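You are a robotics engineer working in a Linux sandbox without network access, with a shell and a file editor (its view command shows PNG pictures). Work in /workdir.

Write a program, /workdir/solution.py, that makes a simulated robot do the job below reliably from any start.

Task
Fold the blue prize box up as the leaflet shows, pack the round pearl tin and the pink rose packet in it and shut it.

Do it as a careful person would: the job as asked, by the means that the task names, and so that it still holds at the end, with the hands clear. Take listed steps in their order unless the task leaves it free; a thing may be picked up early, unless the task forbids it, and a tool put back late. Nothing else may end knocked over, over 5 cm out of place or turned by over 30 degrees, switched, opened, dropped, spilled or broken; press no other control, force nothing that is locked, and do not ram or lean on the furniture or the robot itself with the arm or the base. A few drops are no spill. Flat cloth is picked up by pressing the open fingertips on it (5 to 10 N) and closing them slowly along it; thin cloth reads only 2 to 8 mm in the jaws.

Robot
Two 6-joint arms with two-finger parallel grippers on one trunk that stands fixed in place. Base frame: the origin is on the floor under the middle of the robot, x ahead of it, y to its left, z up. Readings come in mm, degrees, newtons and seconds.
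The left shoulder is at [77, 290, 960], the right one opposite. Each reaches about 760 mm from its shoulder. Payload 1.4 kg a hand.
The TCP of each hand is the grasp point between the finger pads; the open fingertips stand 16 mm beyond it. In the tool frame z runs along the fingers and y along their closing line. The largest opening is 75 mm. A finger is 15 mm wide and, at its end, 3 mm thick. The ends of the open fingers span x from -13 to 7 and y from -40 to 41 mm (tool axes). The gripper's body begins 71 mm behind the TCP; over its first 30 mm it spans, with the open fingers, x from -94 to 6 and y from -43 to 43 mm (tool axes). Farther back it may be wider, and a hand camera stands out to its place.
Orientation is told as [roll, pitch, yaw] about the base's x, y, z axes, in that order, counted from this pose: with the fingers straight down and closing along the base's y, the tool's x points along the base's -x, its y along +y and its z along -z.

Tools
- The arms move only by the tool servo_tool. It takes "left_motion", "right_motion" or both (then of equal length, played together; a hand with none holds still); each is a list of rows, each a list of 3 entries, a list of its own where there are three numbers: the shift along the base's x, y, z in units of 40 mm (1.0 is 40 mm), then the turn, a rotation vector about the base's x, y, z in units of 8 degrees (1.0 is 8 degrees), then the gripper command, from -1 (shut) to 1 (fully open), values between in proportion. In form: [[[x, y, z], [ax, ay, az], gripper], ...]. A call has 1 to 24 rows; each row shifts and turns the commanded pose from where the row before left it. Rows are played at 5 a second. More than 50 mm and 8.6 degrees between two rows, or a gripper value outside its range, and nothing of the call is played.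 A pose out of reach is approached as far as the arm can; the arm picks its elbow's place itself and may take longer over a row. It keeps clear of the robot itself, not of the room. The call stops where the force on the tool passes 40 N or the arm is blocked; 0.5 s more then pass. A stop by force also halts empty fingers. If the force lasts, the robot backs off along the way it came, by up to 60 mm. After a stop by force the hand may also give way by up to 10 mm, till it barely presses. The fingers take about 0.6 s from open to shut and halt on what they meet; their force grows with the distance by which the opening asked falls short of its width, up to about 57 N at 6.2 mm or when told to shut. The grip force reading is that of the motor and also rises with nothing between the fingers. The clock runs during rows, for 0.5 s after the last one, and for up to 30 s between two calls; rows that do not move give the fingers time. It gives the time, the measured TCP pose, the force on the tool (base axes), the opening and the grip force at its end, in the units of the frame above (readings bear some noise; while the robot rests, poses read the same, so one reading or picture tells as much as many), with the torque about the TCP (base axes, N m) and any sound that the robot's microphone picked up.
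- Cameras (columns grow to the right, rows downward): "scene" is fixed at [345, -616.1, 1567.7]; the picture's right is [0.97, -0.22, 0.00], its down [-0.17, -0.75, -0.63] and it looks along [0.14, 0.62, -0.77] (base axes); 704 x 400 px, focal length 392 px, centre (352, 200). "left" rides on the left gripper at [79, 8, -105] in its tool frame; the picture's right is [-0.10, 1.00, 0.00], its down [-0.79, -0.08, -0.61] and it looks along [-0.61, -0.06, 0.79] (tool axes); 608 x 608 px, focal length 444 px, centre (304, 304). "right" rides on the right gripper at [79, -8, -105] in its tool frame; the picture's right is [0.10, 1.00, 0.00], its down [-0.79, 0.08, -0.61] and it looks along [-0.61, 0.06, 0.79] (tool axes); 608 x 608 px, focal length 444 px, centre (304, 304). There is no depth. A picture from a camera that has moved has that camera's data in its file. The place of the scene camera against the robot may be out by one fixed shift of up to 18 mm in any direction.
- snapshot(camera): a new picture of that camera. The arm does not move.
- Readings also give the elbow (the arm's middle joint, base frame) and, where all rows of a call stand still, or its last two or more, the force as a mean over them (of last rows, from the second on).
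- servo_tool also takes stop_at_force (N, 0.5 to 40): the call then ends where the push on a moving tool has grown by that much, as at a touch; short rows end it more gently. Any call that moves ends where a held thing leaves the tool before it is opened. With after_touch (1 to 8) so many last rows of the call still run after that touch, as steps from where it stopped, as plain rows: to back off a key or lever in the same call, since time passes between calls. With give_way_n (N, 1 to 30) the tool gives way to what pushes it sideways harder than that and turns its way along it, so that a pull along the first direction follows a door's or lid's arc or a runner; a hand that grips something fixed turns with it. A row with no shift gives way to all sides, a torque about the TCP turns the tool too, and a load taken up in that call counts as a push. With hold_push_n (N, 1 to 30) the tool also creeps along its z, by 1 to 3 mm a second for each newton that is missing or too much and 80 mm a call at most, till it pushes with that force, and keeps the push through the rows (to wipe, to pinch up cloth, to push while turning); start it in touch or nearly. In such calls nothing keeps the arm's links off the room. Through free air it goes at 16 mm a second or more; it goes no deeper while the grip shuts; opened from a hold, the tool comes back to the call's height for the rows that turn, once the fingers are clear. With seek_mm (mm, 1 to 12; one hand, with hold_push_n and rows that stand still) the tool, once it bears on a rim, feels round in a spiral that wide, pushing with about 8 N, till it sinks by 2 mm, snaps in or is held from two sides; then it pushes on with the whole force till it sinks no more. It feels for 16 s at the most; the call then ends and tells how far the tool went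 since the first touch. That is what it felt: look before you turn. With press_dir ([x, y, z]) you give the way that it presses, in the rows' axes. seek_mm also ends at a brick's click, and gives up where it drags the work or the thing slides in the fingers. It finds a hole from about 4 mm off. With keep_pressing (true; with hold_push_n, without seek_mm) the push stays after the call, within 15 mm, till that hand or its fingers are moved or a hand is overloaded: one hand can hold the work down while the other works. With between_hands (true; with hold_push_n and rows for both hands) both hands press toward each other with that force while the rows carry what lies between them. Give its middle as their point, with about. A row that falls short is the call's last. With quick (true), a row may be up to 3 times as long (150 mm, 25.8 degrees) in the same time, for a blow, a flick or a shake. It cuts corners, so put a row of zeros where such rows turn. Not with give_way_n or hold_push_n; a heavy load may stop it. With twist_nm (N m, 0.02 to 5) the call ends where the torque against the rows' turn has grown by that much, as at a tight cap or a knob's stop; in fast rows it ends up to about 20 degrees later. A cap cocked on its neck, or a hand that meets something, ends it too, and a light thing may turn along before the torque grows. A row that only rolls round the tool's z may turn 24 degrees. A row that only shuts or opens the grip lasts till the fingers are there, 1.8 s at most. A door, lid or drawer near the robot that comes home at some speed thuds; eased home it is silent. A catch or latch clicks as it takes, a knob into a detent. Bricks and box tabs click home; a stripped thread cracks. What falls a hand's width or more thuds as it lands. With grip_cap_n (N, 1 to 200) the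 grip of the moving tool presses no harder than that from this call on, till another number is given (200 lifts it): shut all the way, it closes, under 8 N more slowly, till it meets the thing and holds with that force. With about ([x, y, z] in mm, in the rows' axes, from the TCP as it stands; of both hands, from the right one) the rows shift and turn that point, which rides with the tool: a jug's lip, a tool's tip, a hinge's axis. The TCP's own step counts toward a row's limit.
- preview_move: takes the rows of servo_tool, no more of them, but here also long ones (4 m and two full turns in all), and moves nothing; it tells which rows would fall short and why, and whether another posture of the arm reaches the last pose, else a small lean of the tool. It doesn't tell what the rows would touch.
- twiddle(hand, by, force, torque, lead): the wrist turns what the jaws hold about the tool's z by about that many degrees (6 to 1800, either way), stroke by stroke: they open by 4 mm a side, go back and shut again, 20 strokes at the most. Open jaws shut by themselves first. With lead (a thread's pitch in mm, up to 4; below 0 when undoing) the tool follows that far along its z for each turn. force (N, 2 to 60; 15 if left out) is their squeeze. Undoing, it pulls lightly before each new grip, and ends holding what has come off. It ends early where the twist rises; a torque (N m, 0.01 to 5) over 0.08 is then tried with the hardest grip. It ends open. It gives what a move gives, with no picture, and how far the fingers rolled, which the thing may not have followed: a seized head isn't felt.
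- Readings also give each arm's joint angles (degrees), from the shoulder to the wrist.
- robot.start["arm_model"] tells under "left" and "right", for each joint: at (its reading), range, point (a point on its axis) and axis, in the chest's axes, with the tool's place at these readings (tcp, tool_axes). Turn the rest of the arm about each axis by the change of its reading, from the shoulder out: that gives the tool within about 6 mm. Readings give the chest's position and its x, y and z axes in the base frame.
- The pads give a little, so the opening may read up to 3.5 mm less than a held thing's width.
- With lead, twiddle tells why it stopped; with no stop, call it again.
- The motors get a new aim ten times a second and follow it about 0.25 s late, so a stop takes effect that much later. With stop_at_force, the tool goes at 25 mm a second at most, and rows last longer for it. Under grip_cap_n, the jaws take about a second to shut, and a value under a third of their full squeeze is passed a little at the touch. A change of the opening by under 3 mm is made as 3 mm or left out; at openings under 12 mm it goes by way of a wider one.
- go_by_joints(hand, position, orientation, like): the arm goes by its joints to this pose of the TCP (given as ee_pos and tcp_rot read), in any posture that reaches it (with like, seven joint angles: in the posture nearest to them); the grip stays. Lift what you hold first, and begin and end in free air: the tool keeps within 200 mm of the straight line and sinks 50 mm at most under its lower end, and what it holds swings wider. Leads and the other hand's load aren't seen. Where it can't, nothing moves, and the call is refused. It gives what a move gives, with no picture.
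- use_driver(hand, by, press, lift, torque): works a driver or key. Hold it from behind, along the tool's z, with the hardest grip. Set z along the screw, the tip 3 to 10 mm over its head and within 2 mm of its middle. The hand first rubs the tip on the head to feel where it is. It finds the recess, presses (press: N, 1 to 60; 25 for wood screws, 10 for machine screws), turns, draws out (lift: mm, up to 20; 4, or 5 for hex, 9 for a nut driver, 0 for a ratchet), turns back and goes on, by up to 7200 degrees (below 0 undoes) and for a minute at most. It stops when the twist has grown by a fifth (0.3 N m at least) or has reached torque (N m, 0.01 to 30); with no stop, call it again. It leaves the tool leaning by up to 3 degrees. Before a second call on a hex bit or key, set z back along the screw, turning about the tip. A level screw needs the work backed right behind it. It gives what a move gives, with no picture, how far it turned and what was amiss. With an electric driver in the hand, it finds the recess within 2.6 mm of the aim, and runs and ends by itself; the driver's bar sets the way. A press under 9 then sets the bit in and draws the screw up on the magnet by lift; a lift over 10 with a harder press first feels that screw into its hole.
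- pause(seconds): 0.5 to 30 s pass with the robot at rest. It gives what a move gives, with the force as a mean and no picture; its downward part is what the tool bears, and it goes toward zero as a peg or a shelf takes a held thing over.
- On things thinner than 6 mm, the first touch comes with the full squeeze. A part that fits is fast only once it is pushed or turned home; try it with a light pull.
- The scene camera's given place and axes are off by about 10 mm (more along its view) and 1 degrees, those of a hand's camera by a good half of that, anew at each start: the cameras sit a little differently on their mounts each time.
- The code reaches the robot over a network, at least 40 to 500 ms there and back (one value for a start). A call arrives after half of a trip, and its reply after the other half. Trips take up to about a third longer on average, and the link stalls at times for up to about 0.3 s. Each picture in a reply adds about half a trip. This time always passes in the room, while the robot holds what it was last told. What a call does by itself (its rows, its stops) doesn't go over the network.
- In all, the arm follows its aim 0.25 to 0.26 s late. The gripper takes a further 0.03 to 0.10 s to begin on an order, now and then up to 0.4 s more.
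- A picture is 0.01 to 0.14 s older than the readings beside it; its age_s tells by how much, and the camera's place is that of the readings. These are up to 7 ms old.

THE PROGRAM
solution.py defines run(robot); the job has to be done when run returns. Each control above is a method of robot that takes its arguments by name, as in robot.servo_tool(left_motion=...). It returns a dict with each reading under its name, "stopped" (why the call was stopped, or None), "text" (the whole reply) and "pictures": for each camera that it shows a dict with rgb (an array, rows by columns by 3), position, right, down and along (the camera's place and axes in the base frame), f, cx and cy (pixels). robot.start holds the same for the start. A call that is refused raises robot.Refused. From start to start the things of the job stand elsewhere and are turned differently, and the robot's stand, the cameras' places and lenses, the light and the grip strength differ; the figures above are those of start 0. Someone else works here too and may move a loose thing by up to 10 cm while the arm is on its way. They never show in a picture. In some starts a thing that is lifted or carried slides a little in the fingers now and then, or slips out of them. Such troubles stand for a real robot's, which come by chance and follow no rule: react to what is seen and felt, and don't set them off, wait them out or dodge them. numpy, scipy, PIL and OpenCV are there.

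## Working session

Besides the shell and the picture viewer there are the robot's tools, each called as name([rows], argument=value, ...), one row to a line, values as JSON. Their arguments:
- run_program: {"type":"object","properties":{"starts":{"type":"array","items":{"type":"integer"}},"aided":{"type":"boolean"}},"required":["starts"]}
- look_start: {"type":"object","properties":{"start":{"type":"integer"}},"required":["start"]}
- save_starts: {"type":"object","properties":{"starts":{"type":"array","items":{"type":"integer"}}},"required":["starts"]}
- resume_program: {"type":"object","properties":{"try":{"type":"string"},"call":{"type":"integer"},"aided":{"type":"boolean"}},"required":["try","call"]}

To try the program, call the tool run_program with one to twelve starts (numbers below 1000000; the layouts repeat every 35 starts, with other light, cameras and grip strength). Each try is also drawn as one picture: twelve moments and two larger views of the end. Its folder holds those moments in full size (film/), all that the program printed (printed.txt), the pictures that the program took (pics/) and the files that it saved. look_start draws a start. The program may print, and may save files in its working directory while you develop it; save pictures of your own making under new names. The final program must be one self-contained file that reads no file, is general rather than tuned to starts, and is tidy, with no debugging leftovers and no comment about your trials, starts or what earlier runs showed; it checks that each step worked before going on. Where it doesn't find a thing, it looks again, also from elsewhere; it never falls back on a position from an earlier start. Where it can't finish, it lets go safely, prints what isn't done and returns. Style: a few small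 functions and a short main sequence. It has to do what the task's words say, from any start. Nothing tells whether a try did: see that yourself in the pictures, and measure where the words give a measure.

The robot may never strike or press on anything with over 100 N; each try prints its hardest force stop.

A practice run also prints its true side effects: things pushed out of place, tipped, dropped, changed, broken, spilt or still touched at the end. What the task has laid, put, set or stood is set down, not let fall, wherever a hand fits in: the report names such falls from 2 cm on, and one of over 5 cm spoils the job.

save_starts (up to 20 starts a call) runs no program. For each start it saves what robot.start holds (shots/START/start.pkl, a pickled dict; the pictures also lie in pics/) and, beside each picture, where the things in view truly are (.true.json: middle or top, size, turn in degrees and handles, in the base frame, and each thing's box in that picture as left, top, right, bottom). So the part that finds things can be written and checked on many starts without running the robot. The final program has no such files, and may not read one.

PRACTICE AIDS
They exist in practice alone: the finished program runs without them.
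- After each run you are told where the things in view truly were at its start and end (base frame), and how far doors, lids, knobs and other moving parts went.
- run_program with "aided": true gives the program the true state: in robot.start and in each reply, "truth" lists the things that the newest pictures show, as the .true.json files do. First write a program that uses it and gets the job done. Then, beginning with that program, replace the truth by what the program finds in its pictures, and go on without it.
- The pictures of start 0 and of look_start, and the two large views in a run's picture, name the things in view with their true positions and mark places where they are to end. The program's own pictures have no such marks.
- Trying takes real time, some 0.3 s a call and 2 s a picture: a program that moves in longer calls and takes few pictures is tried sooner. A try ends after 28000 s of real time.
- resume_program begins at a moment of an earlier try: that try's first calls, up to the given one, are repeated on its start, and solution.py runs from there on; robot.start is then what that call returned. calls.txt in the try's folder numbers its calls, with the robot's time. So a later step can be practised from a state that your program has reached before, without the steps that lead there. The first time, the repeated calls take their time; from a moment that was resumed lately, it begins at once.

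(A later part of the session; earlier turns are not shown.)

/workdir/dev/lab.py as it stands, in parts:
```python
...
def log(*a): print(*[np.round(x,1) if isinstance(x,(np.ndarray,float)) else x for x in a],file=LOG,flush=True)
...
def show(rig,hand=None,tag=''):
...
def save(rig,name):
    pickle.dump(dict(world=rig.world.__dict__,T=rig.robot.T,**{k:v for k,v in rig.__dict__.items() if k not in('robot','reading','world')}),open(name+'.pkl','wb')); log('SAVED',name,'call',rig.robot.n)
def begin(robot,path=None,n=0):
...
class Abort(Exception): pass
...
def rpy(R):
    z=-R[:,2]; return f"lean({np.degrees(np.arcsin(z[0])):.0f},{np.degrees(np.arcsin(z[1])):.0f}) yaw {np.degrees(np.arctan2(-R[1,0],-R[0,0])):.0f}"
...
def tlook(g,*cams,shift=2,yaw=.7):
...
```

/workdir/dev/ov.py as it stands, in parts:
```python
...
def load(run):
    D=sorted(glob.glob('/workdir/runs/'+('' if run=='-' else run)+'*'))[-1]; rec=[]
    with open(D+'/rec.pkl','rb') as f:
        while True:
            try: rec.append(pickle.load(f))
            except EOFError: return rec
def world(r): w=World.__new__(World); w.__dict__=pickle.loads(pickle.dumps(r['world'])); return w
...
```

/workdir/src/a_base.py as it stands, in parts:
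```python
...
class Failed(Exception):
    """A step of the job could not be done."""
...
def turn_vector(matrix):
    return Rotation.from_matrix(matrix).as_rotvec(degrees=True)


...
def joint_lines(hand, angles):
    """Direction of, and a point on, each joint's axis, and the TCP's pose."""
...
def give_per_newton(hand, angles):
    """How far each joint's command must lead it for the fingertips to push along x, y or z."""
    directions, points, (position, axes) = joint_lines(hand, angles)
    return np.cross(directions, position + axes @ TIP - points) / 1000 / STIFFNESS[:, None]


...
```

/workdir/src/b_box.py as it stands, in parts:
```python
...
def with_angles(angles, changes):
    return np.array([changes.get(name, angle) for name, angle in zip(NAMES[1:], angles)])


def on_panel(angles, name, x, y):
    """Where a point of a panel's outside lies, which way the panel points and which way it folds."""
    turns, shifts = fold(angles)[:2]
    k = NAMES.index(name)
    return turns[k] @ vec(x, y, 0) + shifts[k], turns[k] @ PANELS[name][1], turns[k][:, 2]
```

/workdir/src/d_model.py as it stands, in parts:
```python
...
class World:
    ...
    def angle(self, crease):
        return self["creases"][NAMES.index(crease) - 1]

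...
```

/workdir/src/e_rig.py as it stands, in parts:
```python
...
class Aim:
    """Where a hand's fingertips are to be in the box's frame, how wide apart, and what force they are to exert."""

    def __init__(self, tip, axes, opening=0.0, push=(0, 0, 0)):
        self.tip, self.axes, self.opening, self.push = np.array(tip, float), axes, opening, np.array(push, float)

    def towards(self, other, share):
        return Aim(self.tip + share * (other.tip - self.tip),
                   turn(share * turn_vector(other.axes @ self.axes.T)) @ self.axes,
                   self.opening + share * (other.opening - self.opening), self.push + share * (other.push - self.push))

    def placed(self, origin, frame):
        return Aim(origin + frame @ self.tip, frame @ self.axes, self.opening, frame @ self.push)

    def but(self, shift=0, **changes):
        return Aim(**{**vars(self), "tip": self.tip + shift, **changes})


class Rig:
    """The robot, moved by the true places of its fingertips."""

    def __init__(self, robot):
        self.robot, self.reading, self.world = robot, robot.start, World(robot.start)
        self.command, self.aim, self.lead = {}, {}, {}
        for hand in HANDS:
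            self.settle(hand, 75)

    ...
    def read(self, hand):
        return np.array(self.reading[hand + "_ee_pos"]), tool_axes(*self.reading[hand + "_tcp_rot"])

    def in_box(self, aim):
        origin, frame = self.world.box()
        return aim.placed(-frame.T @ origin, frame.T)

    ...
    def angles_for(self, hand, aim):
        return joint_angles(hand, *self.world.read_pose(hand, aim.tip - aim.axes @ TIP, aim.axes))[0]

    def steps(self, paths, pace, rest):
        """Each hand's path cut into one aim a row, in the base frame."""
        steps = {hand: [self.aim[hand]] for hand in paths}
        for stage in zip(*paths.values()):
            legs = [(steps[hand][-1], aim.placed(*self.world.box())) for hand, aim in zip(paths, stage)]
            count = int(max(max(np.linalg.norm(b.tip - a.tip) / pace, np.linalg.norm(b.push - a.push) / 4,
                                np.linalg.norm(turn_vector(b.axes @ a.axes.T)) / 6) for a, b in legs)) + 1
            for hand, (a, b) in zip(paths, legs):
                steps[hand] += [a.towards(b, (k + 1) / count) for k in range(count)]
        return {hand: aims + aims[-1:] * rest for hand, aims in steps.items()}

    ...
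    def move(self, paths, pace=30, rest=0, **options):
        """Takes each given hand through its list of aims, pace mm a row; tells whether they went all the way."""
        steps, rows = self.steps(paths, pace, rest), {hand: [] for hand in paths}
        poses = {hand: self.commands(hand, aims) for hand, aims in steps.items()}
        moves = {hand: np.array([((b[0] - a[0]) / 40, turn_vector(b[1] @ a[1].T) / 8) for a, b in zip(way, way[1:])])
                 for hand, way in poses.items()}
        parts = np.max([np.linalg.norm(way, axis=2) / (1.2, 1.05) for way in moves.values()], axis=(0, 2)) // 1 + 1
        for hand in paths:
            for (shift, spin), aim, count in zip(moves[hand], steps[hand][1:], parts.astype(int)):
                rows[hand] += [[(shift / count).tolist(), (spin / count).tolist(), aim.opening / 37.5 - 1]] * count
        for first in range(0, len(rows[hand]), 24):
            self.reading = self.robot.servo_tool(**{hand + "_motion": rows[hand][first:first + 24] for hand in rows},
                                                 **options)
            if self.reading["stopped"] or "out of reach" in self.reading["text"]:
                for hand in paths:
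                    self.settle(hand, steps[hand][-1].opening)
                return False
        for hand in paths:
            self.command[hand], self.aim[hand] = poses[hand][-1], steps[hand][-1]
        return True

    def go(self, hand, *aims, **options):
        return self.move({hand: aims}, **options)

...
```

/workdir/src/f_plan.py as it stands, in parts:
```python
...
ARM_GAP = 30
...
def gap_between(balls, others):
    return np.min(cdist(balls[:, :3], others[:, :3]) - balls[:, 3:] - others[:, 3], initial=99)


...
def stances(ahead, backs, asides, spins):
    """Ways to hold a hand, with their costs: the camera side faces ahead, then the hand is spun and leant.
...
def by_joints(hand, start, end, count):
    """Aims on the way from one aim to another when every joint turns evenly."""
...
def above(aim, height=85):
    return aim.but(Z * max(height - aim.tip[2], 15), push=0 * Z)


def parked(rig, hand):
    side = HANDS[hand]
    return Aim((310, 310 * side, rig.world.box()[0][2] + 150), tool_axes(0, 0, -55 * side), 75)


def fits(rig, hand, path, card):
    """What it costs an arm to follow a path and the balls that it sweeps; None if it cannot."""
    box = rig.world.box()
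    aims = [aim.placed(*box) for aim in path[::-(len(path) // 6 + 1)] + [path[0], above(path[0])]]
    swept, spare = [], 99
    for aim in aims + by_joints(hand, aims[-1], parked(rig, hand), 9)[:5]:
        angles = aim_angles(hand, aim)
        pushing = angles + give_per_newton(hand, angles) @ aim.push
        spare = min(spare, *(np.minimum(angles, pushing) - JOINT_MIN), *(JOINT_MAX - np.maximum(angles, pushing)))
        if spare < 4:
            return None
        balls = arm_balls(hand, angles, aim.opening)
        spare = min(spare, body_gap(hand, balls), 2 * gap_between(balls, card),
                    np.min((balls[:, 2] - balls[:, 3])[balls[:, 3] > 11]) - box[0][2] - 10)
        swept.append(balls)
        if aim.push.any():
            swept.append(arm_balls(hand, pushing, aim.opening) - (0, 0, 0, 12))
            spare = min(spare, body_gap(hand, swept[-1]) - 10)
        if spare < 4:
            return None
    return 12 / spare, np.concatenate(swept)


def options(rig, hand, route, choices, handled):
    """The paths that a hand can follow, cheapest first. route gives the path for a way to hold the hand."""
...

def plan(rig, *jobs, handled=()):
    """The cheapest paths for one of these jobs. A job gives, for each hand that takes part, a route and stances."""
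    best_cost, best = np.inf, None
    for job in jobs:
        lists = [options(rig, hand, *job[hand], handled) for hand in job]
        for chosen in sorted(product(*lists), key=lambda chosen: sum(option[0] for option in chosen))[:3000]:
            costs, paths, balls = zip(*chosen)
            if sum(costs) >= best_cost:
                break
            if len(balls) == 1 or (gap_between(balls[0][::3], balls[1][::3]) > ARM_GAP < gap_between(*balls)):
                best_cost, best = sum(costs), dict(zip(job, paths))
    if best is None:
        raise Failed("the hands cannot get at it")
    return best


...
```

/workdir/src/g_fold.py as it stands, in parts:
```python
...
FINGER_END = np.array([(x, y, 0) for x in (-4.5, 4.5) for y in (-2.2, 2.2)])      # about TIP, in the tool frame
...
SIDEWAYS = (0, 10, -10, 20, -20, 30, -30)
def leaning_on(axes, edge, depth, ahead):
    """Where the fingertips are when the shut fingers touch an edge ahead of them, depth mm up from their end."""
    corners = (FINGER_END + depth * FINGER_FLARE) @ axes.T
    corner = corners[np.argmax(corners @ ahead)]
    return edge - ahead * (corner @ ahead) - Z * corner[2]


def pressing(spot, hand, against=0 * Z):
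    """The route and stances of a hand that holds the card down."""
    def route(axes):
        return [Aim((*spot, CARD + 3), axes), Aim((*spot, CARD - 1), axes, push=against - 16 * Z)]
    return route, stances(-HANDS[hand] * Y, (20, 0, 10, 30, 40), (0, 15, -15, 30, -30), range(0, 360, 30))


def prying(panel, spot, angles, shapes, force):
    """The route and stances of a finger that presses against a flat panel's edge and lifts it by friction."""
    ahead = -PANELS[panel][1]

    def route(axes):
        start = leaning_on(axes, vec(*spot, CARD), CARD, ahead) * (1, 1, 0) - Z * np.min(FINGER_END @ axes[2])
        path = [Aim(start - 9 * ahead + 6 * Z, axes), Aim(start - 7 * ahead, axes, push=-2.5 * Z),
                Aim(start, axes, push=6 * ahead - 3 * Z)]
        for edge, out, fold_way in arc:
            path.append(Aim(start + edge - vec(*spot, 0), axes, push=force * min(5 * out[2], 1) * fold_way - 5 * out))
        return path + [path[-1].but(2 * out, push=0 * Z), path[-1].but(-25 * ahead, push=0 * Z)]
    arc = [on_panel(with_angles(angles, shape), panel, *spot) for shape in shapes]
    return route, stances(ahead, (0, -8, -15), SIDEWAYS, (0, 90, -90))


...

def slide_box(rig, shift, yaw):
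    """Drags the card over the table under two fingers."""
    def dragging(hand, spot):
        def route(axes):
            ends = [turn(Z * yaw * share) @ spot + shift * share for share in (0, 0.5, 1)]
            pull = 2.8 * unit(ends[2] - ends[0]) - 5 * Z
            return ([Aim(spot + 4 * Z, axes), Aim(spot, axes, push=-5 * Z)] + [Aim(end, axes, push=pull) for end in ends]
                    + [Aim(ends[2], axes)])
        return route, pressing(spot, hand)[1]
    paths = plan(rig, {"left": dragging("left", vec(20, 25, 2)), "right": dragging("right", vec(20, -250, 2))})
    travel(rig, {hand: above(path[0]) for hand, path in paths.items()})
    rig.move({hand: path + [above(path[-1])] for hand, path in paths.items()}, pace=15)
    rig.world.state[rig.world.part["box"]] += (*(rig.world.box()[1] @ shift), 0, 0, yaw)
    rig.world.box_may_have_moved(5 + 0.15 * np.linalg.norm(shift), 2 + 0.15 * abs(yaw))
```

```bash
cd /workdir; cat dev/core.py dev/lab.py dev/L; cat solution.py; cat dev/ov.py
```

```text
import glob,pickle
for _f in sorted(glob.glob('/workdir/src/[a-y]_*.py')): exec(compile(open(_f).read(),_f,'exec'))
np.set_printoptions(suppress=True,linewidth=200)
def overlay(w,cam,pic,gain=1.3):
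    im=cv2.convertScaleAbs(pic['rgb'],alpha=gain); v=w.box_view(cam,pic)
    T,S=fold(w['creases'])[:2]; P=np.einsum('nij,nj->ni',T[EDGE_PANEL],EDGE_POINT)+S[EDGE_PANEL]; u=v.pixels(P[1::6]); u=u[v.holds(u)].astype(int); im[u[:,1],u[:,0]]=(255,255,0)
    for p in card_outline(pic)[0].astype(int): im[p[1],p[0]]=(0,255,0)
    u=expected_outline(v,w['creases'])[1]; u=u[v.holds(u)].astype(int); im[u[:,1],u[:,0]]=(255,0,0)
    return im if cam=='scene' else im[::-1,::-1].copy()
from core import *
import copy
LOG=open('log.txt','w')
def log(*a): print(*[np.round(x,1) if isinstance(x,(np.ndarray,float)) else x for x in a],file=LOG,flush=True)
TN={'front':'front wall','rim':'wall top','inner':'inner wall','back':'back wall','lid':'lid','flap':'lid flap'}
SH={n:''.join(w[0] for w in n.split()).upper() if ' ' in n else n for n in NAMES}
class Spy:
    """wraps the robot: counts calls, keeps truth and pictures"""
    def __init__(s,robot): s.r=robot; s.start=robot.start; s.Refused=robot.Refused; s.n=0; s.T={}; s.rec=[]; s.note(robot.start); s.rig=None
    def note(s,r):
        for t in r.get('truth',[]): s.T[t['name']]=t
        s.seen={t['name'] for t in r.get('truth',[])}
    def __getattr__(s,name):
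        def call(**k):
            r=getattr(s.r,name)(**k); s.n+=1; s.note(r)
            if name=='snapshot':
                with open('rec.pkl','ab') as f: pickle.dump(dict(cam=k['camera'],n=s.n,pic=r['pictures'][k['camera']],truth=dict(s.T),seen=s.seen,world=copy.deepcopy(s.rig.world.__dict__),reading={k:v for k,v in s.rig.reading.items() if k not in('pictures','truth')}),f)
            elif name!='preview_move':
                extra=[l.replace('out of reach, approached as far as the arm can','OOR') for l in r['text'].split('\n') if not any(l.startswith(x) for x in('stops so far','time_s','left_','right_','chest','left joints','right joints'))]
                if extra: log('   !',s.n,extra)
            return r
        return call
def true_angles(T,seen=None):
    mir=abs(T['blue prize box']['yaw'])<90; out={}
    for n in NAMES[1:]:
        t=TN.get(n) or n.replace('far','right' if mir else 'left').replace('near ','left ' if mir else 'right ').replace('wing','lid wing')
        t='blue prize box '+t
        if t in (seen if seen is not None else T): out[n]=T[t]['now']
    return out
def true_box(T):
    b=T['blue prize box']; mir=abs(b['yaw'])<90
    return vec(b['centre'][0],-b['centre'][1],-b['yaw']) if mir else vec(b['centre'][0],b['centre'][1],b['yaw']%360-180)
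def show(rig,hand=None,tag=''):
    spy=rig.robot
    while not isinstance(spy,Spy): spy=spy.robot
    a=[spy.n,tag]
    with open('moves.pkl','ab') as f: pickle.dump(dict(n=spy.n,cmd=dict(rig.command),lead=dict(rig.lead),reading={k:v for k,v in rig.reading.items() if k not in('pictures','truth')}),f)
    for h in ([hand] if isinstance(hand,str) else hand or []):
        st=rig.state(h); a+=[h[0],st.tip,'err',st.tip-rig.in_box(rig.aim[h]).tip,'push',st.push]+(['o',st.opening] if abs(st.opening-rig.aim[h].opening)>1 else [])
    if 'blue prize box' in spy.T:
        b=spy.T['blue prize box']; a+=['box',true_box(spy.T).astype(int)]+([('tilt',b['tilt'],b['centre'][2])] if b['tilt'] or b['centre'][2]>752 else [])+[' '.join(f'{SH[k]}={v:.0f}' for k,v in true_angles(spy.T,spy.seen).items() if abs(v)>.5)]
    log(*a)
def sync(rig):
    """box pose and creases from truth"""
    spy=rig.robot; rig.world.state[rig.world.part['box'][[0,1,5]]]=true_box(spy.T)+rig.bias
    for k,v in true_angles(spy.T).items(): rig.world.expect(k,v,.3)
def save(rig,name):
    pickle.dump(dict(world=rig.world.__dict__,T=rig.robot.T,**{k:v for k,v in rig.__dict__.items() if k not in('robot','reading','world')}),open(name+'.pkl','wb')); log('SAVED',name,'call',rig.robot.n)
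def begin(robot,path=None,n=0):
    spy=Spy(robot)
    if path:
        d=pickle.load(open(path,'rb')); rig=Rig.__new__(Rig); rig.world=World.__new__(World); rig.world.__dict__=d.pop('world'); spy.T={**d.pop('T'),**spy.T}; rig.__dict__.update(d); rig.robot=spy; rig.reading=robot.start; spy.rig=rig; spy.n=n
        return rig
    rig=Rig(spy); spy.rig=rig; w=rig.world; t=true_box(spy.T); w.state[w.part['box']]=(t[0],t[1],750,0,0,t[2])
    views={'left':[((-20,170,150),(-10,5,-40)),((30,110,110),(-25,10,10)),((-60,150,80),(0,-5,-80)),((-60,110,90),(-10,10,0))],
           'right':[((-20,-170,150),(10,5,40)),((30,-120,110),(25,10,-10)),((-60,-150,80),(0,-5,80)),((-60,-130,90),(10,10,0))]}
    for k in range(4):
        P={}
        for h in HANDS:
            a=Aim(views[h][k][0],tool_axes(*views[h][k][1]),75).placed(*w.box())
            while reach_margin(h,a.tip-a.axes@TIP,a.axes)<8: a.tip+=5*unit((arm_root(h)-a.tip)*(1,1,0))
            P[h]=[rig.in_box(a)]
        rig.move(P,rest=2)
        for h in HANDS:
            pic=rig.picture(h)
            if k<2: w.see_fingers(h,pic,75)
            s=w.see_box(h,pic)
            if s<.7: log('share',h,k,s)
    rig.bias=w['box'][[0,1,5]]-t; log('bias',rig.bias)
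    save(rig,'cal'); return rig
class Abort(Exception): pass
def lean(tilt,toward,yaw):
    """hand whose body leans by tilt toward the compass direction (deg, box frame)"""
    d=vec(np.cos(np.radians(toward)),np.sin(np.radians(toward)),0)
    return turn(np.cross(Z,d)*tilt)@tool_axes(0,0,yaw)
def G(rig,hand,*path,tag='',**k):
    ok=rig.go(hand,*path,**k); show(rig,hand,tag)
    if not ok and not rig.reading['stopped']: raise Abort()
    return ok
def guarded(f):
    def run(robot):
        try: f(robot)
        except (Abort,Failed) as e: log('ABORT',e)
    return run
def rpy(R):
    z=-R[:,2]; return f"lean({np.degrees(np.arcsin(z[0])):.0f},{np.degrees(np.arcsin(z[1])):.0f}) yaw {np.degrees(np.arctan2(-R[1,0],-R[0,0])):.0f}"
def told(paths): log('plan',*[h[0]+' '+rpy(p[0].axes) for h,p in paths.items()]); return paths
def tlook(g,*cams,shift=2,yaw=.7):
    for c in cams:
        pic=g.picture(c)
        for k,v in true_angles(g.robot.T).items(): g.world.expect(k,v,.3)
        if c==cams[0]: g.world.box_may_have_moved(shift,yaw)
        s=g.world.see_box(c,pic)
        if s<.7: log('share',c,s)
    log('look',g.robot.n,g.world['box'][[0,1,5]]-true_box(g.robot.T))
#!/bin/bash
cd /workdir; cat $(ls -d runs/* | tail -1)/log.txt | sed 's/unseen.*//; s/\.0,/,/g; s/  */ /g' | cut -c1-260
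import sys; sys.path.insert(0,'/workdir/dev')
from lab import *
@guarded
def run(robot):
    g=begin(robot,'/workdir/runs/016_start15/a.pkl',23); w=g.world
    RL=lean(40,85,-90); g.go('left',Aim((-120,160,-20),RL),Aim((-120,160,60),RL)); park(g,'left')
    a=g.in_box(g.aim['right']); g.go('right',a.but(push=0*Z),above(a)); sync(g)
    R=lean(30,-90,30); g.go('right',Aim((-10,-45,30),R),Aim((-10,-45,5),R),Aim((-10,-45,2),R,push=(-3,0,-18)))
    n='near side'; ang=lambda:true_angles(g.robot.T)[n]; R=lean(15,90,-90)
    def at(a,N,T):
        e,out,f=on_panel(with_angles(w['creases'],{n:a}),n,-139.4,10); return Aim(leaning_on(R,e,14,X),R,push=T*f-N*out),out,f
    travel(g,{'left':above(at(0,0,0)[0].but(-10*X))})
    for top in(17,21,25,30,40,60,75):
        a0=ang(); g.go('left',at(a0,0,0)[0].but(-8*X),rest=1); g.go('left',at(a0,0,0)[0],at(a0,6,0)[0],pace=10); L=[]
        for a in np.linspace(a0,top,5)[1:]:
            A,out,f=at(a,6,min(.27*(a-a0),5.5 if top<45 else 3.5))
            if not g.go('left',A,pace=4): raise Abort
            _,out,f=at(ang(),0,0); p=g.state('left').push; L.append('%.0f:T%.1f/N%.1f'%(ang(),p@f,-p@out))
        g.go('left',A,rest=20); m=ang(); _,out,f=at(ang(),0,0); p=g.state('left').push
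        g.go('left',at(m*.5,4,0)[0],at(m*.5,0,0)[0].but(-14*X),pace=5); log(top,*L,'dwell',m,p@f,'rest',ang(),true_box(g.robot.T)); sync(g)
# usage: ov.py run|- cols scale mode(raw|ov|fit) n1 n2 ...
import sys
from core import *
def load(run):
    D=sorted(glob.glob('/workdir/runs/'+('' if run=='-' else run)+'*'))[-1]; rec=[]
    with open(D+'/rec.pkl','rb') as f:
        while True:
            try: rec.append(pickle.load(f))
            except EOFError: return rec
def world(r): w=World.__new__(World); w.__dict__=pickle.loads(pickle.dumps(r['world'])); return w
def montage(ims,cols,sc,out='/workdir/pics/a.png'):
    ims=[cv2.resize(i,None,fx=sc,fy=sc,interpolation=cv2.INTER_AREA if sc<1 else cv2.INTER_CUBIC) for i in ims]; H=max(i.shape[0] for i in ims);W=max(i.shape[1] for i in ims)
    M=np.zeros((H*((len(ims)+cols-1)//cols),W*min(cols,len(ims)),3),'u1')
    for k,i in enumerate(ims): M[k//cols*H:k//cols*H+i.shape[0],k%cols*W:k%cols*W+i.shape[1]]=i
    cv2.imwrite(out,M[...,::-1])
if __name__=='__main__':
    rec=load(sys.argv[1]); ns=[int(a) for a in sys.argv[5:]]; ims=[]
    for r in rec:
        if ns and r['n'] not in ns: continue
        w=world(r)
        if sys.argv[4]=='fit': print(r['n'],w.see_box(r['cam'],r['pic']),w['creases'].round())
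        im=overlay(w,r['cam'],r['pic']) if sys.argv[4]!='raw' else cv2.convertScaleAbs(r['pic']['rgb'] if r['cam']=='scene' else r['pic']['rgb'][::-1,::-1],alpha=1.4)
        cv2.putText(im,f"{r['n']} {r['cam']}",(3,22),0,.8,(255,255,0),2); ims.append(im)
    montage(ims,int(sys.argv[2]),float(sys.argv[3]))
```

View /workdir/start0/pics/000_scene.png

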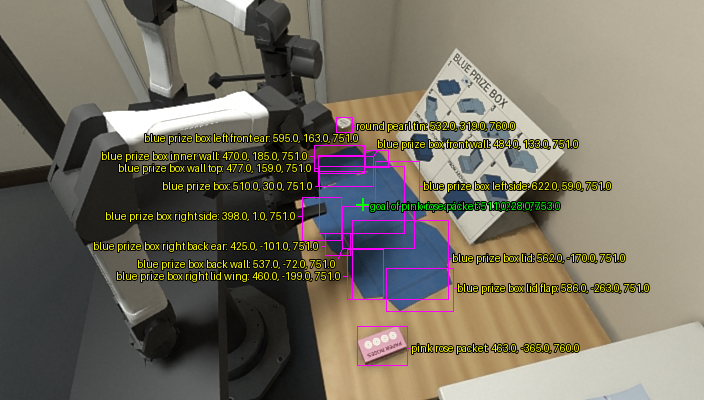

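```bash
cd /workdir; ls pics runs; cat shots/15/pics/*scene*.true.json | python3 -c "
import json,sys
for t in json.load(sys.stdin): print(t)" | cut -c1-330
```

```text
pics:
a.png
b.png
m0.png
m1.png
m2.png
rect.png
z.png

runs:
003_start0
004_start33
005_start33
006_start5
007_start10
008_start15
009_start15
010_start15
011_start15
012_start15
013_start15
014_start15
015_start15
016_start15
017_start15
018_start15
019_start15
020_start15
021_start15
022_start15
023_start15
024_start15
025_start15
time_s
things
```

```bash
cd /workdir; cat shots/15/pics/*scene*.true.json | python3 -c "
import json,sys
for t in json.load(sys.stdin)['things']: print(t)" | cut -c1-420; ls -la pics; ls runs/003_start0/pics runs/004_start33/pics runs/005_start33/pics | head -80
```

```text
{'name': 'blue prize box', 'centre': [461.0, -76.0, 751.0], 'size': [183.0, 163.0, 3.0], 'yaw': -175.0, 'tilt': 0, 'foot_top_z': [750.0, 753.0], 'box': [308, 209, 385, 278]}
{'name': 'round pearl tin', 'centre': [360.0, 229.0, 760.0], 'size': [50.0, 50.0, 20.0], 'yaw': 10.0, 'tilt': 0, 'foot_top_z': [750.0, 769.0], 'box': [329, 349, 352, 374]}
{'name': 'blue prize box inside', 'top': [461.0, -78.0, 753.0], 'size': [156.0, 126.0], 'yaw': -175.0}
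{'name': 'pink rose packet', 'centre': [588.0, -475.0, 760.0], 'size': [90.0, 45.0, 20.0], 'yaw': -86.0, 'tilt': 0, 'foot_top_z': [750.0, 770.0], 'box': [353, 112, 376, 139]}
{'name': 'blue prize box right back ear', 'centre': [355.0, -191.0, 751.0], 'handles': [[361.0, -211.0, 751.0]], 'moves': 'turns', 'axis': [-1.0, -0.09, 0.0], 'pivot': [352.0, -164.0, 751.0], 'now': 0.0, 'shut_open': [90.0, 0.0]}
{'name': 'blue prize box right front ear', 'centre': [337.0, 21.0, 751.0], 'handles': [[339.0, 44.0, 751.0]], 'moves': 'turns', 'axis': [1.0, 0.09, 0.0], 'pivot': [338.0, -8.0, 751.0], 'now': -0.0, 'shut_open': [90.0, 0.0], 'box': [372, 277, 396, 302]}
{'name': 'blue prize box right lid wing', 'centre': [375.0, -294.0, 751.0], 'handles': [[362.0, -306.0, 751.0]], 'moves': 'turns', 'axis': [-0.09, 1.0, 0.0], 'pivot': [393.0, -289.0, 751.0], 'now': 0.0, 'shut_open': [90.0, 0.0]}
{'name': 'blue prize box right side', 'centre': [346.0, -86.0, 751.0], 'moves': 'turns', 'axis': [-0.09, 1.0, 0.0], 'pivot': [370.0, -84.0, 751.0], 'now': 0.0, 'shut_open': [90.0, 0.0], 'box': [378, 254, 397, 281]}
{'name': 'blue prize box back wall', 'centre': [470.0, -181.0, 751.0], 'moves': 'turns', 'axis': [-1.0, -0.09, 0.0], 'pivot': [468.0, -157.0, 751.0], 'now': -0.0, 'shut_open': [90.0, 0.0], 'box': [329, 195, 376, 219]}
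{'name': 'blue prize box lid', 'centre': [479.0, -281.0, 751.0], 'moves': 'turns', 'axis': [-1.0, -0.09, 0.0], 'pivot': [473.0, -205.0, 751.0], 'now': 0.0, 'shut_open': [90.0, 0.0], 'box': [336, 156, 391, 205]}
{'name': 'blue prize box wall top', 'centre': [449.0, 57.0, 751.0], 'moves': 'turns', 'axis': [1.0, 0.09, 0.0], 'pivot': [450.0, 53.0, 751.0], 'now': -0.0, 'shut_open': [90.0, 0.0], 'box': [301, 275, 370, 296]}
{'name': 'blue prize box inner wall', 'centre': [447.0, 84.0, 751.0], 'handles': [[446.0, 99.0, 751.0]], 'moves': 'turns', 'axis': [1.0, 0.09, 0.0], 'pivot': [449.0, 60.0, 751.0], 'now': 0.0, 'shut_open': [90.0, 0.0], 'box': [296, 277, 370, 313]}
{'name': 'blue prize box front wall', 'centre': [452.0, 30.0, 751.0], 'moves': 'turns', 'axis': [1.0, 0.09, 0.0], 'pivot': [454.0, 5.0, 751.0], 'now': -0.0, 'shut_open': [90.0, 0.0], 'box': [300, 258, 377, 295]}
{'name': 'blue prize box lid flap', 'centre': [488.0, -377.0, 751.0], 'handles': [[489.0, -389.0, 751.0]], 'moves': 'turns', 'axis': [-1.0, -0.09, 0.0], 'pivot': [486.0, -357.0, 751.0], 'now': 0.0, 'shut_open': [90.0, 0.0], 'box': [355, 148, 396, 166]}
{'name': 'blue prize box left back ear', 'centre': [585.0, -170.0, 751.0], 'handles': [[578.0, -192.0, 751.0]], 'moves': 'turns', 'axis': [-1.0, -0.09, 0.0], 'pivot': [584.0, -143.0, 751.0], 'now': 0.0, 'shut_open': [90.0, 0.0], 'box': [313, 191, 334, 210]}
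{'name': 'blue prize box left lid wing', 'centre': [585.0, -275.0, 751.0], 'handles': [[599.0, -285.0, 751.0]], 'moves': 'turns', 'axis': [0.09, -1.0, 0.0], 'pivot': [566.0, -274.0, 751.0], 'now': 0.0, 'shut_open': [90.0, 0.0], 'box': [329, 158, 352, 194]}
total 19848
drwxr-xr-x 2 agent agent    4096 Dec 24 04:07 .
drwxr-xr-x 8 agent agent    4096 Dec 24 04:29 ..
-rw-r--r-- 1 agent agent  559356 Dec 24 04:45 a.png
-rw-r--r-- 1 agent agent 3040687 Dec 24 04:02 b.png
-rw-r--r-- 1 agent agent 4741706 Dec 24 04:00 m0.png
-rw-r--r-- 1 agent agent 4746778 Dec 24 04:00 m1.png
-rw-r--r-- 1 agent agent 4311935 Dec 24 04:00 m2.png
-rw-r--r-- 1 agent agent 1896502 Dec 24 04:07 rect.png
-rw-r--r-- 1 agent agent 1004195 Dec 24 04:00 z.png
runs/003_start0/pics:
000_left.json
000_left.png
000_right.json
000_right.png
000_scene.json
000_scene.png
003_right.json
003_right.png
006_right.json
006_right.png
009_right.json
009_right.png
015_right.json
015_right.png
017_right.json
017_right.png
020_right.json
020_right.png
021_scene.json
021_scene.png

runs/004_start33/pics:
000_left.json
000_left.png
000_right.json
000_right.png
000_scene.json
000_scene.png
002_scene.json
002_scene.png
006_left.json
006_left.png
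010_left.json
010_left.png
013_left.json
013_left.png
016_left.json
016_left.png
019_left.json
019_left.png
022_left.json
022_left.png
024_left.json
024_left.png
027_left.json
027_left.png
029_left.json
029_left.png
032_left.json
032_left.png
036_left.json
036_left.png
040_left.json
040_left.png
043_left.json
043_left.png
045_left.json
045_left.png
048_left.json
048_left.png
051_left.json
051_left.png
055_left.json
055_left.png
058_left.json
058_left.png
060_left.json
060_left.png
064_left.json
064_left.png
068_left.json
068_left.png
072_left.json
072_left.png
076_right.json
076_right.png
080_right.json
080_right.png
082_right.json
```

```bash
cd /workdir; python3 -c "
import cv2,glob,numpy as np
f=sorted(glob.glob('runs/003_start0/pics/0[0-9][1-9]_right.png'))+['runs/003_start0/pics/020_right.png']
print(f)
ims=[cv2.resize(cv2.imread(x),(304,304)) for x in f]
cv2.imwrite('pics/a.png',np.hstack(ims))"
```

```text
['runs/003_start0/pics/003_right.png', 'runs/003_start0/pics/006_right.png', 'runs/003_start0/pics/009_right.png', 'runs/003_start0/pics/015_right.png', 'runs/003_start0/pics/017_right.png', 'runs/003_start0/pics/020_right.png']
```

View /workdir/pics/a.png

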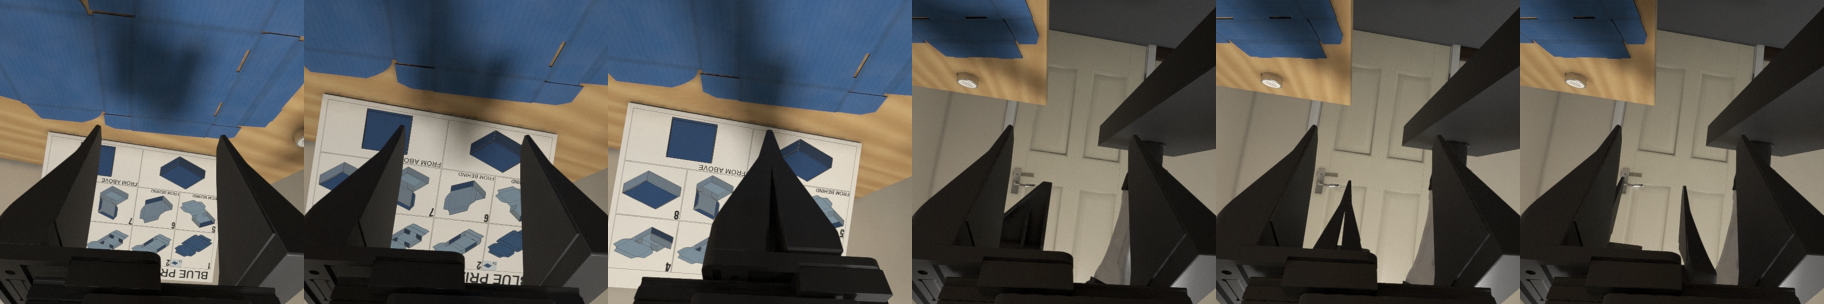

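```bash
cd /workdir; python3 - <<'E'
import re
p='src/e_rig.py'; s=open(p).read()
s=s.replace('''    """Where a hand's fingertips are to be in the box's frame, how wide apart, and what force they are to exert."""

    def __init__(self, tip, axes, opening=0.0, push=(0, 0, 0)):
        self.tip, self.axes, self.opening, self.push = np.array(tip, float), axes, opening, np.array(push, float)
''','''    """Where a hand's fingertips are to be, how wide apart, what force they are to exert, and in how many rows."""

    def __init__(self, tip, axes, opening=0.0, push=(0, 0, 0), rows=1):
        self.tip, self.axes, self.opening, self.push = np.array(tip, float), axes, opening, np.array(push, float)
        self.rows = rows
''')
s=s.replace("self.opening, frame @ self.push)","self.opening, frame @ self.push, self.rows)")
s=s.replace('''"tip": self.tip + shift, **changes''','''"tip": self.tip + shift, "rows": 1, **changes''')
s=s.replace('''np.linalg.norm(b.push - a.push) / 4,
''','''np.linalg.norm(b.push - a.push) / 4, b.rows - 1,
''')
s=s.replace('''    def go(self, hand''','''    def allows(self, paths):
        """Whether the robot would take the hands through these aims."""
        motions = {}
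        for hand, path in paths.items():
            poses = [self.command[hand]]
            for k in np.unique(np.linspace(0, len(path) - 1, 24).round().astype(int)):
                aim = path[k].placed(*self.world.box())
                angles = self.angles_for(hand, aim)
                poses.append(joint_lines(hand, angles + give_per_newton(hand, angles) @ aim.push)[2])
            motions[hand + "_motion"] = [[shift.tolist(), spin.tolist(), 1] for shift, spin in row_moves(poses)]
        return "every row is in reach" in self.robot.preview_move(**motions)["text"]

    def go(self, hand''')
s=s.replace('''        moves = {hand: np.array([((b[0] - a[0]) / 40, turn_vector(b[1] @ a[1].T) / 8) for a, b in zip(way, way[1:])])
                 for hand, way in poses.items()}
''','''        moves = {hand: row_moves(way) for hand, way in poses.items()}
''')
s=s.replace('''class Rig:''','''def row_moves(poses):
    return np.array([((b[0] - a[0]) / 40, turn_vector(b[1] @ a[1].T) / 8) for a, b in zip(poses, poses[1:])])


class Rig:''')
open(p,'w').write(s)

p='src/f_plan.py'; s=open(p).read()
a=s.index('def plan('); 
s=s[:a]+'''def approach(rig, hand, aim):
    """Aims that take a hand through free air to this one."""
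    return [rig.in_box(step) for step in by_joints(hand, rig.aim[hand], aim.placed(*rig.world.box()), 4)]


def whole_paths(rig, paths):
    """The paths with their ways in and out; a hand that is done first stays till the other is."""
    length = max(map(len, paths.values()))
    return {hand: approach(rig, hand, above(path[0])) + path + [path[-1].but()] * (length - len(path))
            + [path[-1].but(push=0 * Z), above(path[-1])] for hand, path in paths.items()}


def plan(rig, *jobs, handled=()):
    """The cheapest paths for one of these jobs. A job gives, for each hand that takes part, a route and stances."""
    choices = [(sum(option[0] for option in chosen), job, chosen) for job in jobs
               for chosen in product(*[options(rig, hand, *job[hand], handled) for hand in job])]
    gap = ARM_GAP
    for _, job, chosen in sorted(choices, key=lambda choice: choice[0])[:6000]:
        _, paths, balls = zip(*chosen)
        if len(balls) == 1 or (gap_between(balls[0][::3], balls[1][::3]) > gap < gap_between(*balls)):
            paths = whole_paths(rig, dict(zip(job, paths)))
            if rig.allows(paths):
                return paths
            gap += 2
    raise Failed("the hands cannot get at it")


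def travel(rig, aims):
    if not rig.move({hand: approach(rig, hand, aim) for hand, aim in aims.items()}, pace=40, rest=1):
        raise Failed("an arm was held up on its way")


def park(rig, *hands):
    travel(rig, {hand: rig.in_box(parked(rig, hand)) for hand in hands})


'''
s=s.replace("path[::-(len(path) // 6 + 1)] + [path[0], above(path[0])]","path[:2:-2] + path[2::-1] + [above(path[0])]")
open(p,'w').write(s)

p='src/g_fold.py'; s=open(p).read()
a=s.index('def prying('); b=s.index('def slide_box')
s=s[:a]+'''def prying(panel, spot, angles, steps):
    """The route and stances of a finger that presses against a flat panel's edge and lifts it by friction.
    Each step gives the crease angles, the force along the fold and the force into the edge."""
    ahead = -PANELS[panel][1]

    def route(axes):
        start = leaning_on(axes, vec(*spot, CARD), CARD, ahead) * (1, 1, 0) - Z * np.min(FINGER_END @ axes[2])
        path = [Aim(start - 10 * ahead + 8 * Z, axes), Aim(start - 8 * ahead, axes, push=-2.5 * Z, rows=3),
                Aim(start, axes, push=7 * ahead - 3 * Z, rows=5)]
        for (edge, out, fold_way), (_, lift, press) in zip(arc, steps):
            path.append(Aim(start + edge - vec(*spot, 0), axes, push=lift * fold_way - press * out, rows=3))
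        return path + [path[-1].but(rows=10), path[-1].but(-14 * fold_way, push=0 * Z, rows=3),
                       path[-1].but(-30 * ahead, push=0 * Z)]
    arc = [on_panel(with_angles(angles, step[0]), panel, *spot) for step in steps]
    return route, stances(ahead, (0, -8, -15), SIDEWAYS, (0, 90, -90))


def sweeping(panel, spot, angles, steps, depth, spins=(0, 90, -90), backs=(0, 10, -10, 20, -20)):
    """The route and stances of a finger that takes a raised panel by its edge and lays it over."""
    ahead = -PANELS[panel][1]

    def route(axes):
        path = []
        for (edge, out, fold_way), (_, lift, press) in zip(arc, steps):
            places = leaning_on(axes, edge, depth, ahead), leaning_on(axes, edge - depth * out, 0, ahead)
            tip = min(places, key=lambda place: place @ ahead)
            path.append(Aim(tip, axes, push=lift * fold_way - press * out, rows=2))
        return [path[0].but(-12 * ahead, push=0 * Z)] * 2 + path + [path[-1].but(rows=25)]
    arc = [on_panel(with_angles(angles, step[0]), panel, *spot) for step in steps]
    return route, stances(ahead, backs, SIDEWAYS, spins)


'''+s[b:]
s=s.replace('''    travel(rig, {hand: above(path[0]) for hand, path in paths.items()})
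    rig.move({hand: path + [above(path[-1])] for hand, path in paths.items()}, pace=15)
''','''    rig.move(paths, pace=15)
''')
open(p,'w').write(s)
E
cat >> dev/lab.py <<'E'
def told(paths): log('plan',*[h[0]+' '+rpy(p[5].axes) for h,p in paths.items()]); return paths
def stepwise(g,paths,hand,every=2,first=6,**k):
    """plays a plan in pieces, logging after each"""
    n=len(paths[hand]); cuts=[0]+list(range(first,n,every))+[n]
    for a,b in zip(cuts,cuts[1:]):
        ok=g.move({h:p[a:b] for h,p in paths.items()},**k); show(g,hand,str(b-4))
        if not ok: raise Abort()
E
cat > solution.py <<'E'
import sys; sys.path.insert(0,'/workdir/dev')
from lab import *
def side_jobs(g,where,make):
    flip=1 if where=='far' else -1
    return [{w:make(where+' side',(flip*139.4,45*HANDS[w])),h:pressing((10*flip,30*HANDS[h]),h,4*flip*X)} for w,h in(('left','right'),('right','left'))]
@guarded
def run(robot):
    g=begin(robot,'/workdir/runs/021_start15/a.pkl',20); w=g.world
    for a in g.aim.values(): a.rows=1
    for where in('far','near'):
        n=where+' side'
        st=[({n:a},T,N) for a,T,N in((0,0,8),(7,2,8),(14,4,8),(24,3.6,7.5),(38,2.8,6),(52,2.2,5))]
        P=told(plan(g,*side_jobs(g,where,lambda p,s:prying(p,s,w['creases'],st)),handled=[n]))
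        hand=min(P,key=lambda h:-P[h][6].push[2]); stepwise(g,P,hand,1,7); park(g,*HANDS); tlook(g,'left','right')
        a0=w.angle(n)
        if a0<15: continue
        st=[({n:a},T,N) for a,T,N in[(a0,0,4),((a0+55)/2,1.2,4),(55,2.2,3),(72,2,1),(90,2,0),(110,2,0),(130,2,0),(145,2,0),(155,2.2,0)]]
        P=told(plan(g,*side_jobs(g,where,lambda p,s:sweeping(p,s,w['creases'],st,13)),handled=[n]))
        hand=min(P,key=lambda h:-P[h][6].push[2]); stepwise(g,P,hand,1,7); park(g,*HANDS); tlook(g,'left','right')
    save(g,'a')
E
```

```text
(no output)
```

resume_program(try="021_start15", call=20, aided=true)

```text
start 15: the program ran to its end; ended at 138 s after 52 calls; force stops 0; side effects: none; picture: runs/026_start15/film.png
truly, at the start (base frame, mm): blue prize box middle [461.0, -76.0, 751.0], turned -175.0 degrees; round pearl tin middle [360.0, 229.0, 760.0], turned 10.0 degrees; blue prize box inside top [461.0, -78.0, 753.0], turned -175.0 degrees; pink rose packet middle [588.0, -475.0, 760.0], turned -86.0 degrees; blue prize box right back ear middle [355.0, -191.0, 751.0], turned to 0.0 degrees (shut 90.0, open 0.0); blue prize box right front ear middle [337.0, 21.0, 751.0], turned to -0.0 degrees (shut 90.0, open 0.0); blue prize box right lid wing middle [375.0, -294.0, 751.0], turned to 0.0 degrees (shut 90.0, open 0.0); blue prize box right side middle [346.0, -86.0, 751.0], turned to 0.0 degrees (shut 90.0, open 0.0); blue prize box back wall middle [470.0, -181.0, 751.0], turned to -0.0 degrees (shut 90.0, open 0.0); blue prize box lid middle [479.0, -281.0, 751.0], turned to 0.0 degrees (shut 90.0, open 0.0); blue prize box wall top middle [449.0, 57.0, 751.0], turned to -0.0 degrees (shut 90.0, open 0.0); blue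 prize box inner wall middle [447.0, 84.0, 751.0], turned to 0.0 degrees (shut 90.0, open 0.0); blue prize box front wall middle [452.0, 30.0, 751.0], turned to -0.0 degrees (shut 90.0, open 0.0); blue prize box lid flap middle [488.0, -377.0, 751.0], turned to 0.0 degrees (shut 90.0, open 0.0); blue prize box left back ear middle [585.0, -170.0, 751.0], turned to 0.0 degrees (shut 90.0, open 0.0); blue prize box left lid wing middle [585.0, -275.0, 751.0], turned to 0.0 degrees (shut 90.0, open 0.0)
truly, at the end (base frame, mm): blue prize box middle [481.0, -8.0, 752.0], turned -172.0 degrees; round pearl tin middle [360.0, 229.0, 760.0], turned 10.0 degrees; blue prize box inside top [481.0, -9.0, 753.0], turned -172.0 degrees; pink rose packet middle [588.0, -475.0, 760.0], turned -86.0 degrees; blue prize box right lid wing middle [406.0, -230.0, 752.0], turned to 0.2 degrees (shut 90.0, open 0.0); blue prize box right back ear middle [384.0, -128.0, 763.0], turned to 0.2 degrees (shut 90.0, open 0.0); blue prize box inner wall middle [457.0, 151.0, 752.0], turned to 0.0 degrees (shut 90.0, open 0.0); blue prize box lid flap middle [524.0, -307.0, 752.0], turned to 0.2 degrees (shut 90.0, open 0.0); blue prize box right front ear middle [353.0, 82.0, 763.0], turned to 0.0 degrees (shut 90.0, open 0.0); blue prize box lid middle [510.0, -212.0, 751.0], turned to 0.0 degrees (shut 90.0, open 0.0); blue prize box wall top middle [461.0, 124.0, 752.0], turned to 0.0 degrees (shut 90.0, open 0.0); blue prize box front wall middle [465.0, 97.0, 752.0], turned to 0.0 degrees (shut 90.0, open 0.0); blue prize box back wall middle [496.0, -112.0, 752.0], turned to -0.0 degrees (shut 90.0, open 0.0); blue prize box right side middle [369.0, -24.0, 763.0], turned to 27.3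 degrees (shut 90.0, open 0.0); blue prize box left front ear middle [579.0, 115.0, 752.0], turned to 0.1 degrees (shut 90.0, open 0.0); blue prize box left lid wing middle [615.0, -200.0, 752.0], turned to 0.2 degrees (shut 90.0, open 0.0)
truly, parts that move: blue prize box right back ear turns from 90 (shut) to 0 (open) degrees: 0 at the start, 0 to 0.3 on the way, 0.2 at the end; blue prize box right front ear turns from 90 (shut) to 0 (open) degrees: -0 at the start, -0 to -0 on the way, 0 at the end; blue prize box right lid wing turns from 90 (shut) to 0 (open) degrees: 0 at the start, 0 to 0.2 on the way, 0.2 at the end; blue prize box right side turns from 90 (shut) to 0 (open) degrees: 0 at the start, 0 to 62.5 on the way, 27.3 at the end; blue prize box back wall turns from 90 (shut) to 0 (open) degrees: -0 at the start, -0 to 0.1 on the way, -0 at the end; blue prize box lid turns from 90 (shut) to 0 (open) degrees: 0 at the start, -0.1 to 0 on the way, 0 at the end; blue prize box wall top turns from 90 (shut) to 0 (open) degrees: -0 at the start, -0 to -0 on the way, 0 at the end; blue prize box inner wall turns from 90 (shut) to 0 (open) degrees: 0 at the start, 0 to 0 on the way, 0 at the end
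```

```bash
bash /workdir/dev/L
```

```text
plan r lean(-8,-10) yaw -89 l lean(-0,20) yaw 58
23 3 r [138.2 -44. 0. ] err [-4.4 1. -1.1] push [-6.5 -0.2 -3.3] box [427 -26 2] 
24 4 r [138.2 -43.8 0.5] err [-4.5 1.2 -0.6] push [-7.5 -0.2 -0.4] box [427 -26 2] 
25 5 r [137.6 -44. 4.7] err [-4.8 1. -2.2] push [-7.5 -0.2 0.9] box [427 -26 2] FS=5
26 6 r [134. -46.2 8.3] err [-7.5 -1.2 -4.4] push [-7.9 0.1 1.9] box [425 -25 1] FS=9
27 7 r [ 78.4 -45.7 4.4] err [-60.6 -0.7 -16.3] push [-0.9 0.6 -0.1] box [423 -25 0] FBE=1
28 8 r [ 70.7 -46.9 6.7] err [-62.6 -1.9 -24.1] push [ 0.3 -0.2 0.1] box [423 -25 0] FBE=1
29 9 r [ 74.2 -48.1 12.6] err [-51.1 -3.1 -26.7] push [-0.1 -0.5 1. ] box [423 -25 0] FBE=1
30 10 r [ 73.9 -48.5 12.7] err [-51.3 -3.5 -26.7] push [-0.2 -0.5 0.8] box [423 -25 0] FBE=1
31 11 r [134.9 -44.3 32.3] err [-1.4 0.7 1.6] push [ 0.5 0.1 -0.8] box [423 -25 0] FBE=1
32 12 r [155.6 -43.7 42.3] err [0.4 1.3 3. ] push [ 0.4 0. -0.8] box [423 -25 0] FBE=1
33 13 r [155.9 -43.4 42.8] err [0.7 1.6 3.5] push [ 0.3 0. -0.8] box [423 -25 0] FBE=1
34 14 r [156.2 -44.2 87.8] err [1. 0.8 2.8] push [ 1. 0.3 -0.7] box [423 -25 0] FBE=1
look 38 [-7.7 4.5 0.7]
plan r lean(-0,-10) yaw 90 l lean(-0,20) yaw -28
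41 3 r [-137.5 -45. -1.6] err [ 4.6 -0. -2.4] push [ 5.9 0.4 -1.2] box [423 -25 0] FBE=1
42 4 r [-136.6 -45.2 -1.1] err [ 5.5 -0.2 -1.9] push [6.9 0.6 1.6] box [423 -25 0] FBE=1
43 5 r [-135. -45.2 7.5] err [ 6.9 -0.2 0.9] push [7.1 0.3 1.3] box [424 -25 0] FBE=1 NS=10
44 6 r [-133. -46.3 11.2] err [ 8. -1.3 -1.2] push [7.1 0.4 4. ] box [424 -25 1] FBE=1 NS=15
45 7 r [-130.8 -46.3 18.8] err [ 7.7 -1.3 -1.6] push [6.7 0.5 2.3] box [424 -25 1] FBE=1 NS=24
46 8 r [-127.7 -46.5 26.3] err [ 5.2 -1.5 -4.2] push [5. 0.4 1.9] box [424 -25 1] FBE=1 NS=35
47 9 r [-122.6 -46.2 33.8] err [ 2.2 -1.2 -5.3] push [ 3.7 -0. 1.2] box [424 -25 1] FBE=1 NS=45
48 10 r [-122.6 -46.3 33.5] err [ 2.2 -1.3 -5.6] push [3.7 0. 1.4] box [424 -25 1] FBE=1 NS=45
49 11 r [-140. -47.2 30.2] err [-4.2 -2.2 -0.2] push [ 0.6 0.2 -0.5] box [424 -25 1] FBE=1 NS=21
50 12 r [-156.9 -46.6 37.7] err [-2.1 -1.6 -1.3] push [ 0.1 -0. 0.8] box [424 -25 1] FBE=1 NS=21
51 13 r [-156.9 -46.2 38.2] err [-2.1 -1.2 -0.8] push [ 0.2 -0.1 0.4] box [424 -25 1] FBE=1 NS=21
52 14 r [-155.2 -43.4 84.8] err [-0.4 1.6 -0.2] push [-0. -0.2 -0. ] box [424 -25 1] FBE=1 NS=21
look 55 [-8.2 4.5 0.4]
plan r lean(-0,-20) yaw 90 l lean(-0,30) yaw -0
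57 3 r [-136.3 -42.7 6.8] err [ 5.3 2.3 -0.1] push [ 2.4 -0.1 -0.1] box [424 -25 1] FBE=1 NS=20
58 4 r [-131.5 -42.7 18. ] err [ 3.5 2.3 -1.2] push [ 3.1 -0.6 0.6] box [424 -25 1] FBE=1 NS=34
59 5 r [-124.6 -43.3 26.6] err [ 0.5 1.7 -2.5] push [ 3.1 -0.8 1.4] box [424 -25 1] FBE=1 NS=47
60 6 r [-121.7 -44. 31.9] err [-9.1 1. -3.9] push [ 3. -1. 1.9] box [424 -25 1] FBE=1 NS=51
61 7 r [-115.7 -44.5 36.1] err [-17.8 0.5 -2.4] push [ 4.5 -0.7 -0.1] box [424 -25 1] FBE=1 NS=60
62 8 r [-113.5 -44.8 36.7] err [-30.5 0.2 0.6] push [ 6.1 -0.6 -3.8] box [424 -25 1] FBE=1 NS=62
63 9 r [-114.8 -45.3 35.5] err [-42.5 -0.3 5.1] push [ 7.7 -0.3 -8.1] box [424 -25 1] FBE=1 NS=61
64 10 r [-124.9 -45.6 26.2] err [-59.1 -0.6 2.3] push [ 9.1 -1.3 -7. ] box [425 -25 1] FBE=1 NS=44
65 11 r [-128.3 -48.5 15.9] err [-65.7 -3.5 -2.9] push [ 9.5 -1.6 -4.4] box [427 -24 3] FBE=1 NS=28
67 12 r [-127.3 -49.1 15.8] err [-64.7 -4.1 -3. ] push [ 9.4 -1.4 -4.4] box [428 -23 3] FBE=1 NS=28
68 13 r [-72.7 -44.4 15.9] err [-10. 0.6 -2.9] push [ 1.5 -0.5 0.6] box [480 -8 9] FBE=1 NS=26
69 14 r [-64. -42. 85.7] err [-1.4 3. 0.7] push [ 0.5 -0.6 -0.2] box [481 -8 8] FBE=1 NS=27
share left 0.0
share right 0.0
look 72 [-65.2 -12.5 -6.6]
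SAVED a call 72
```

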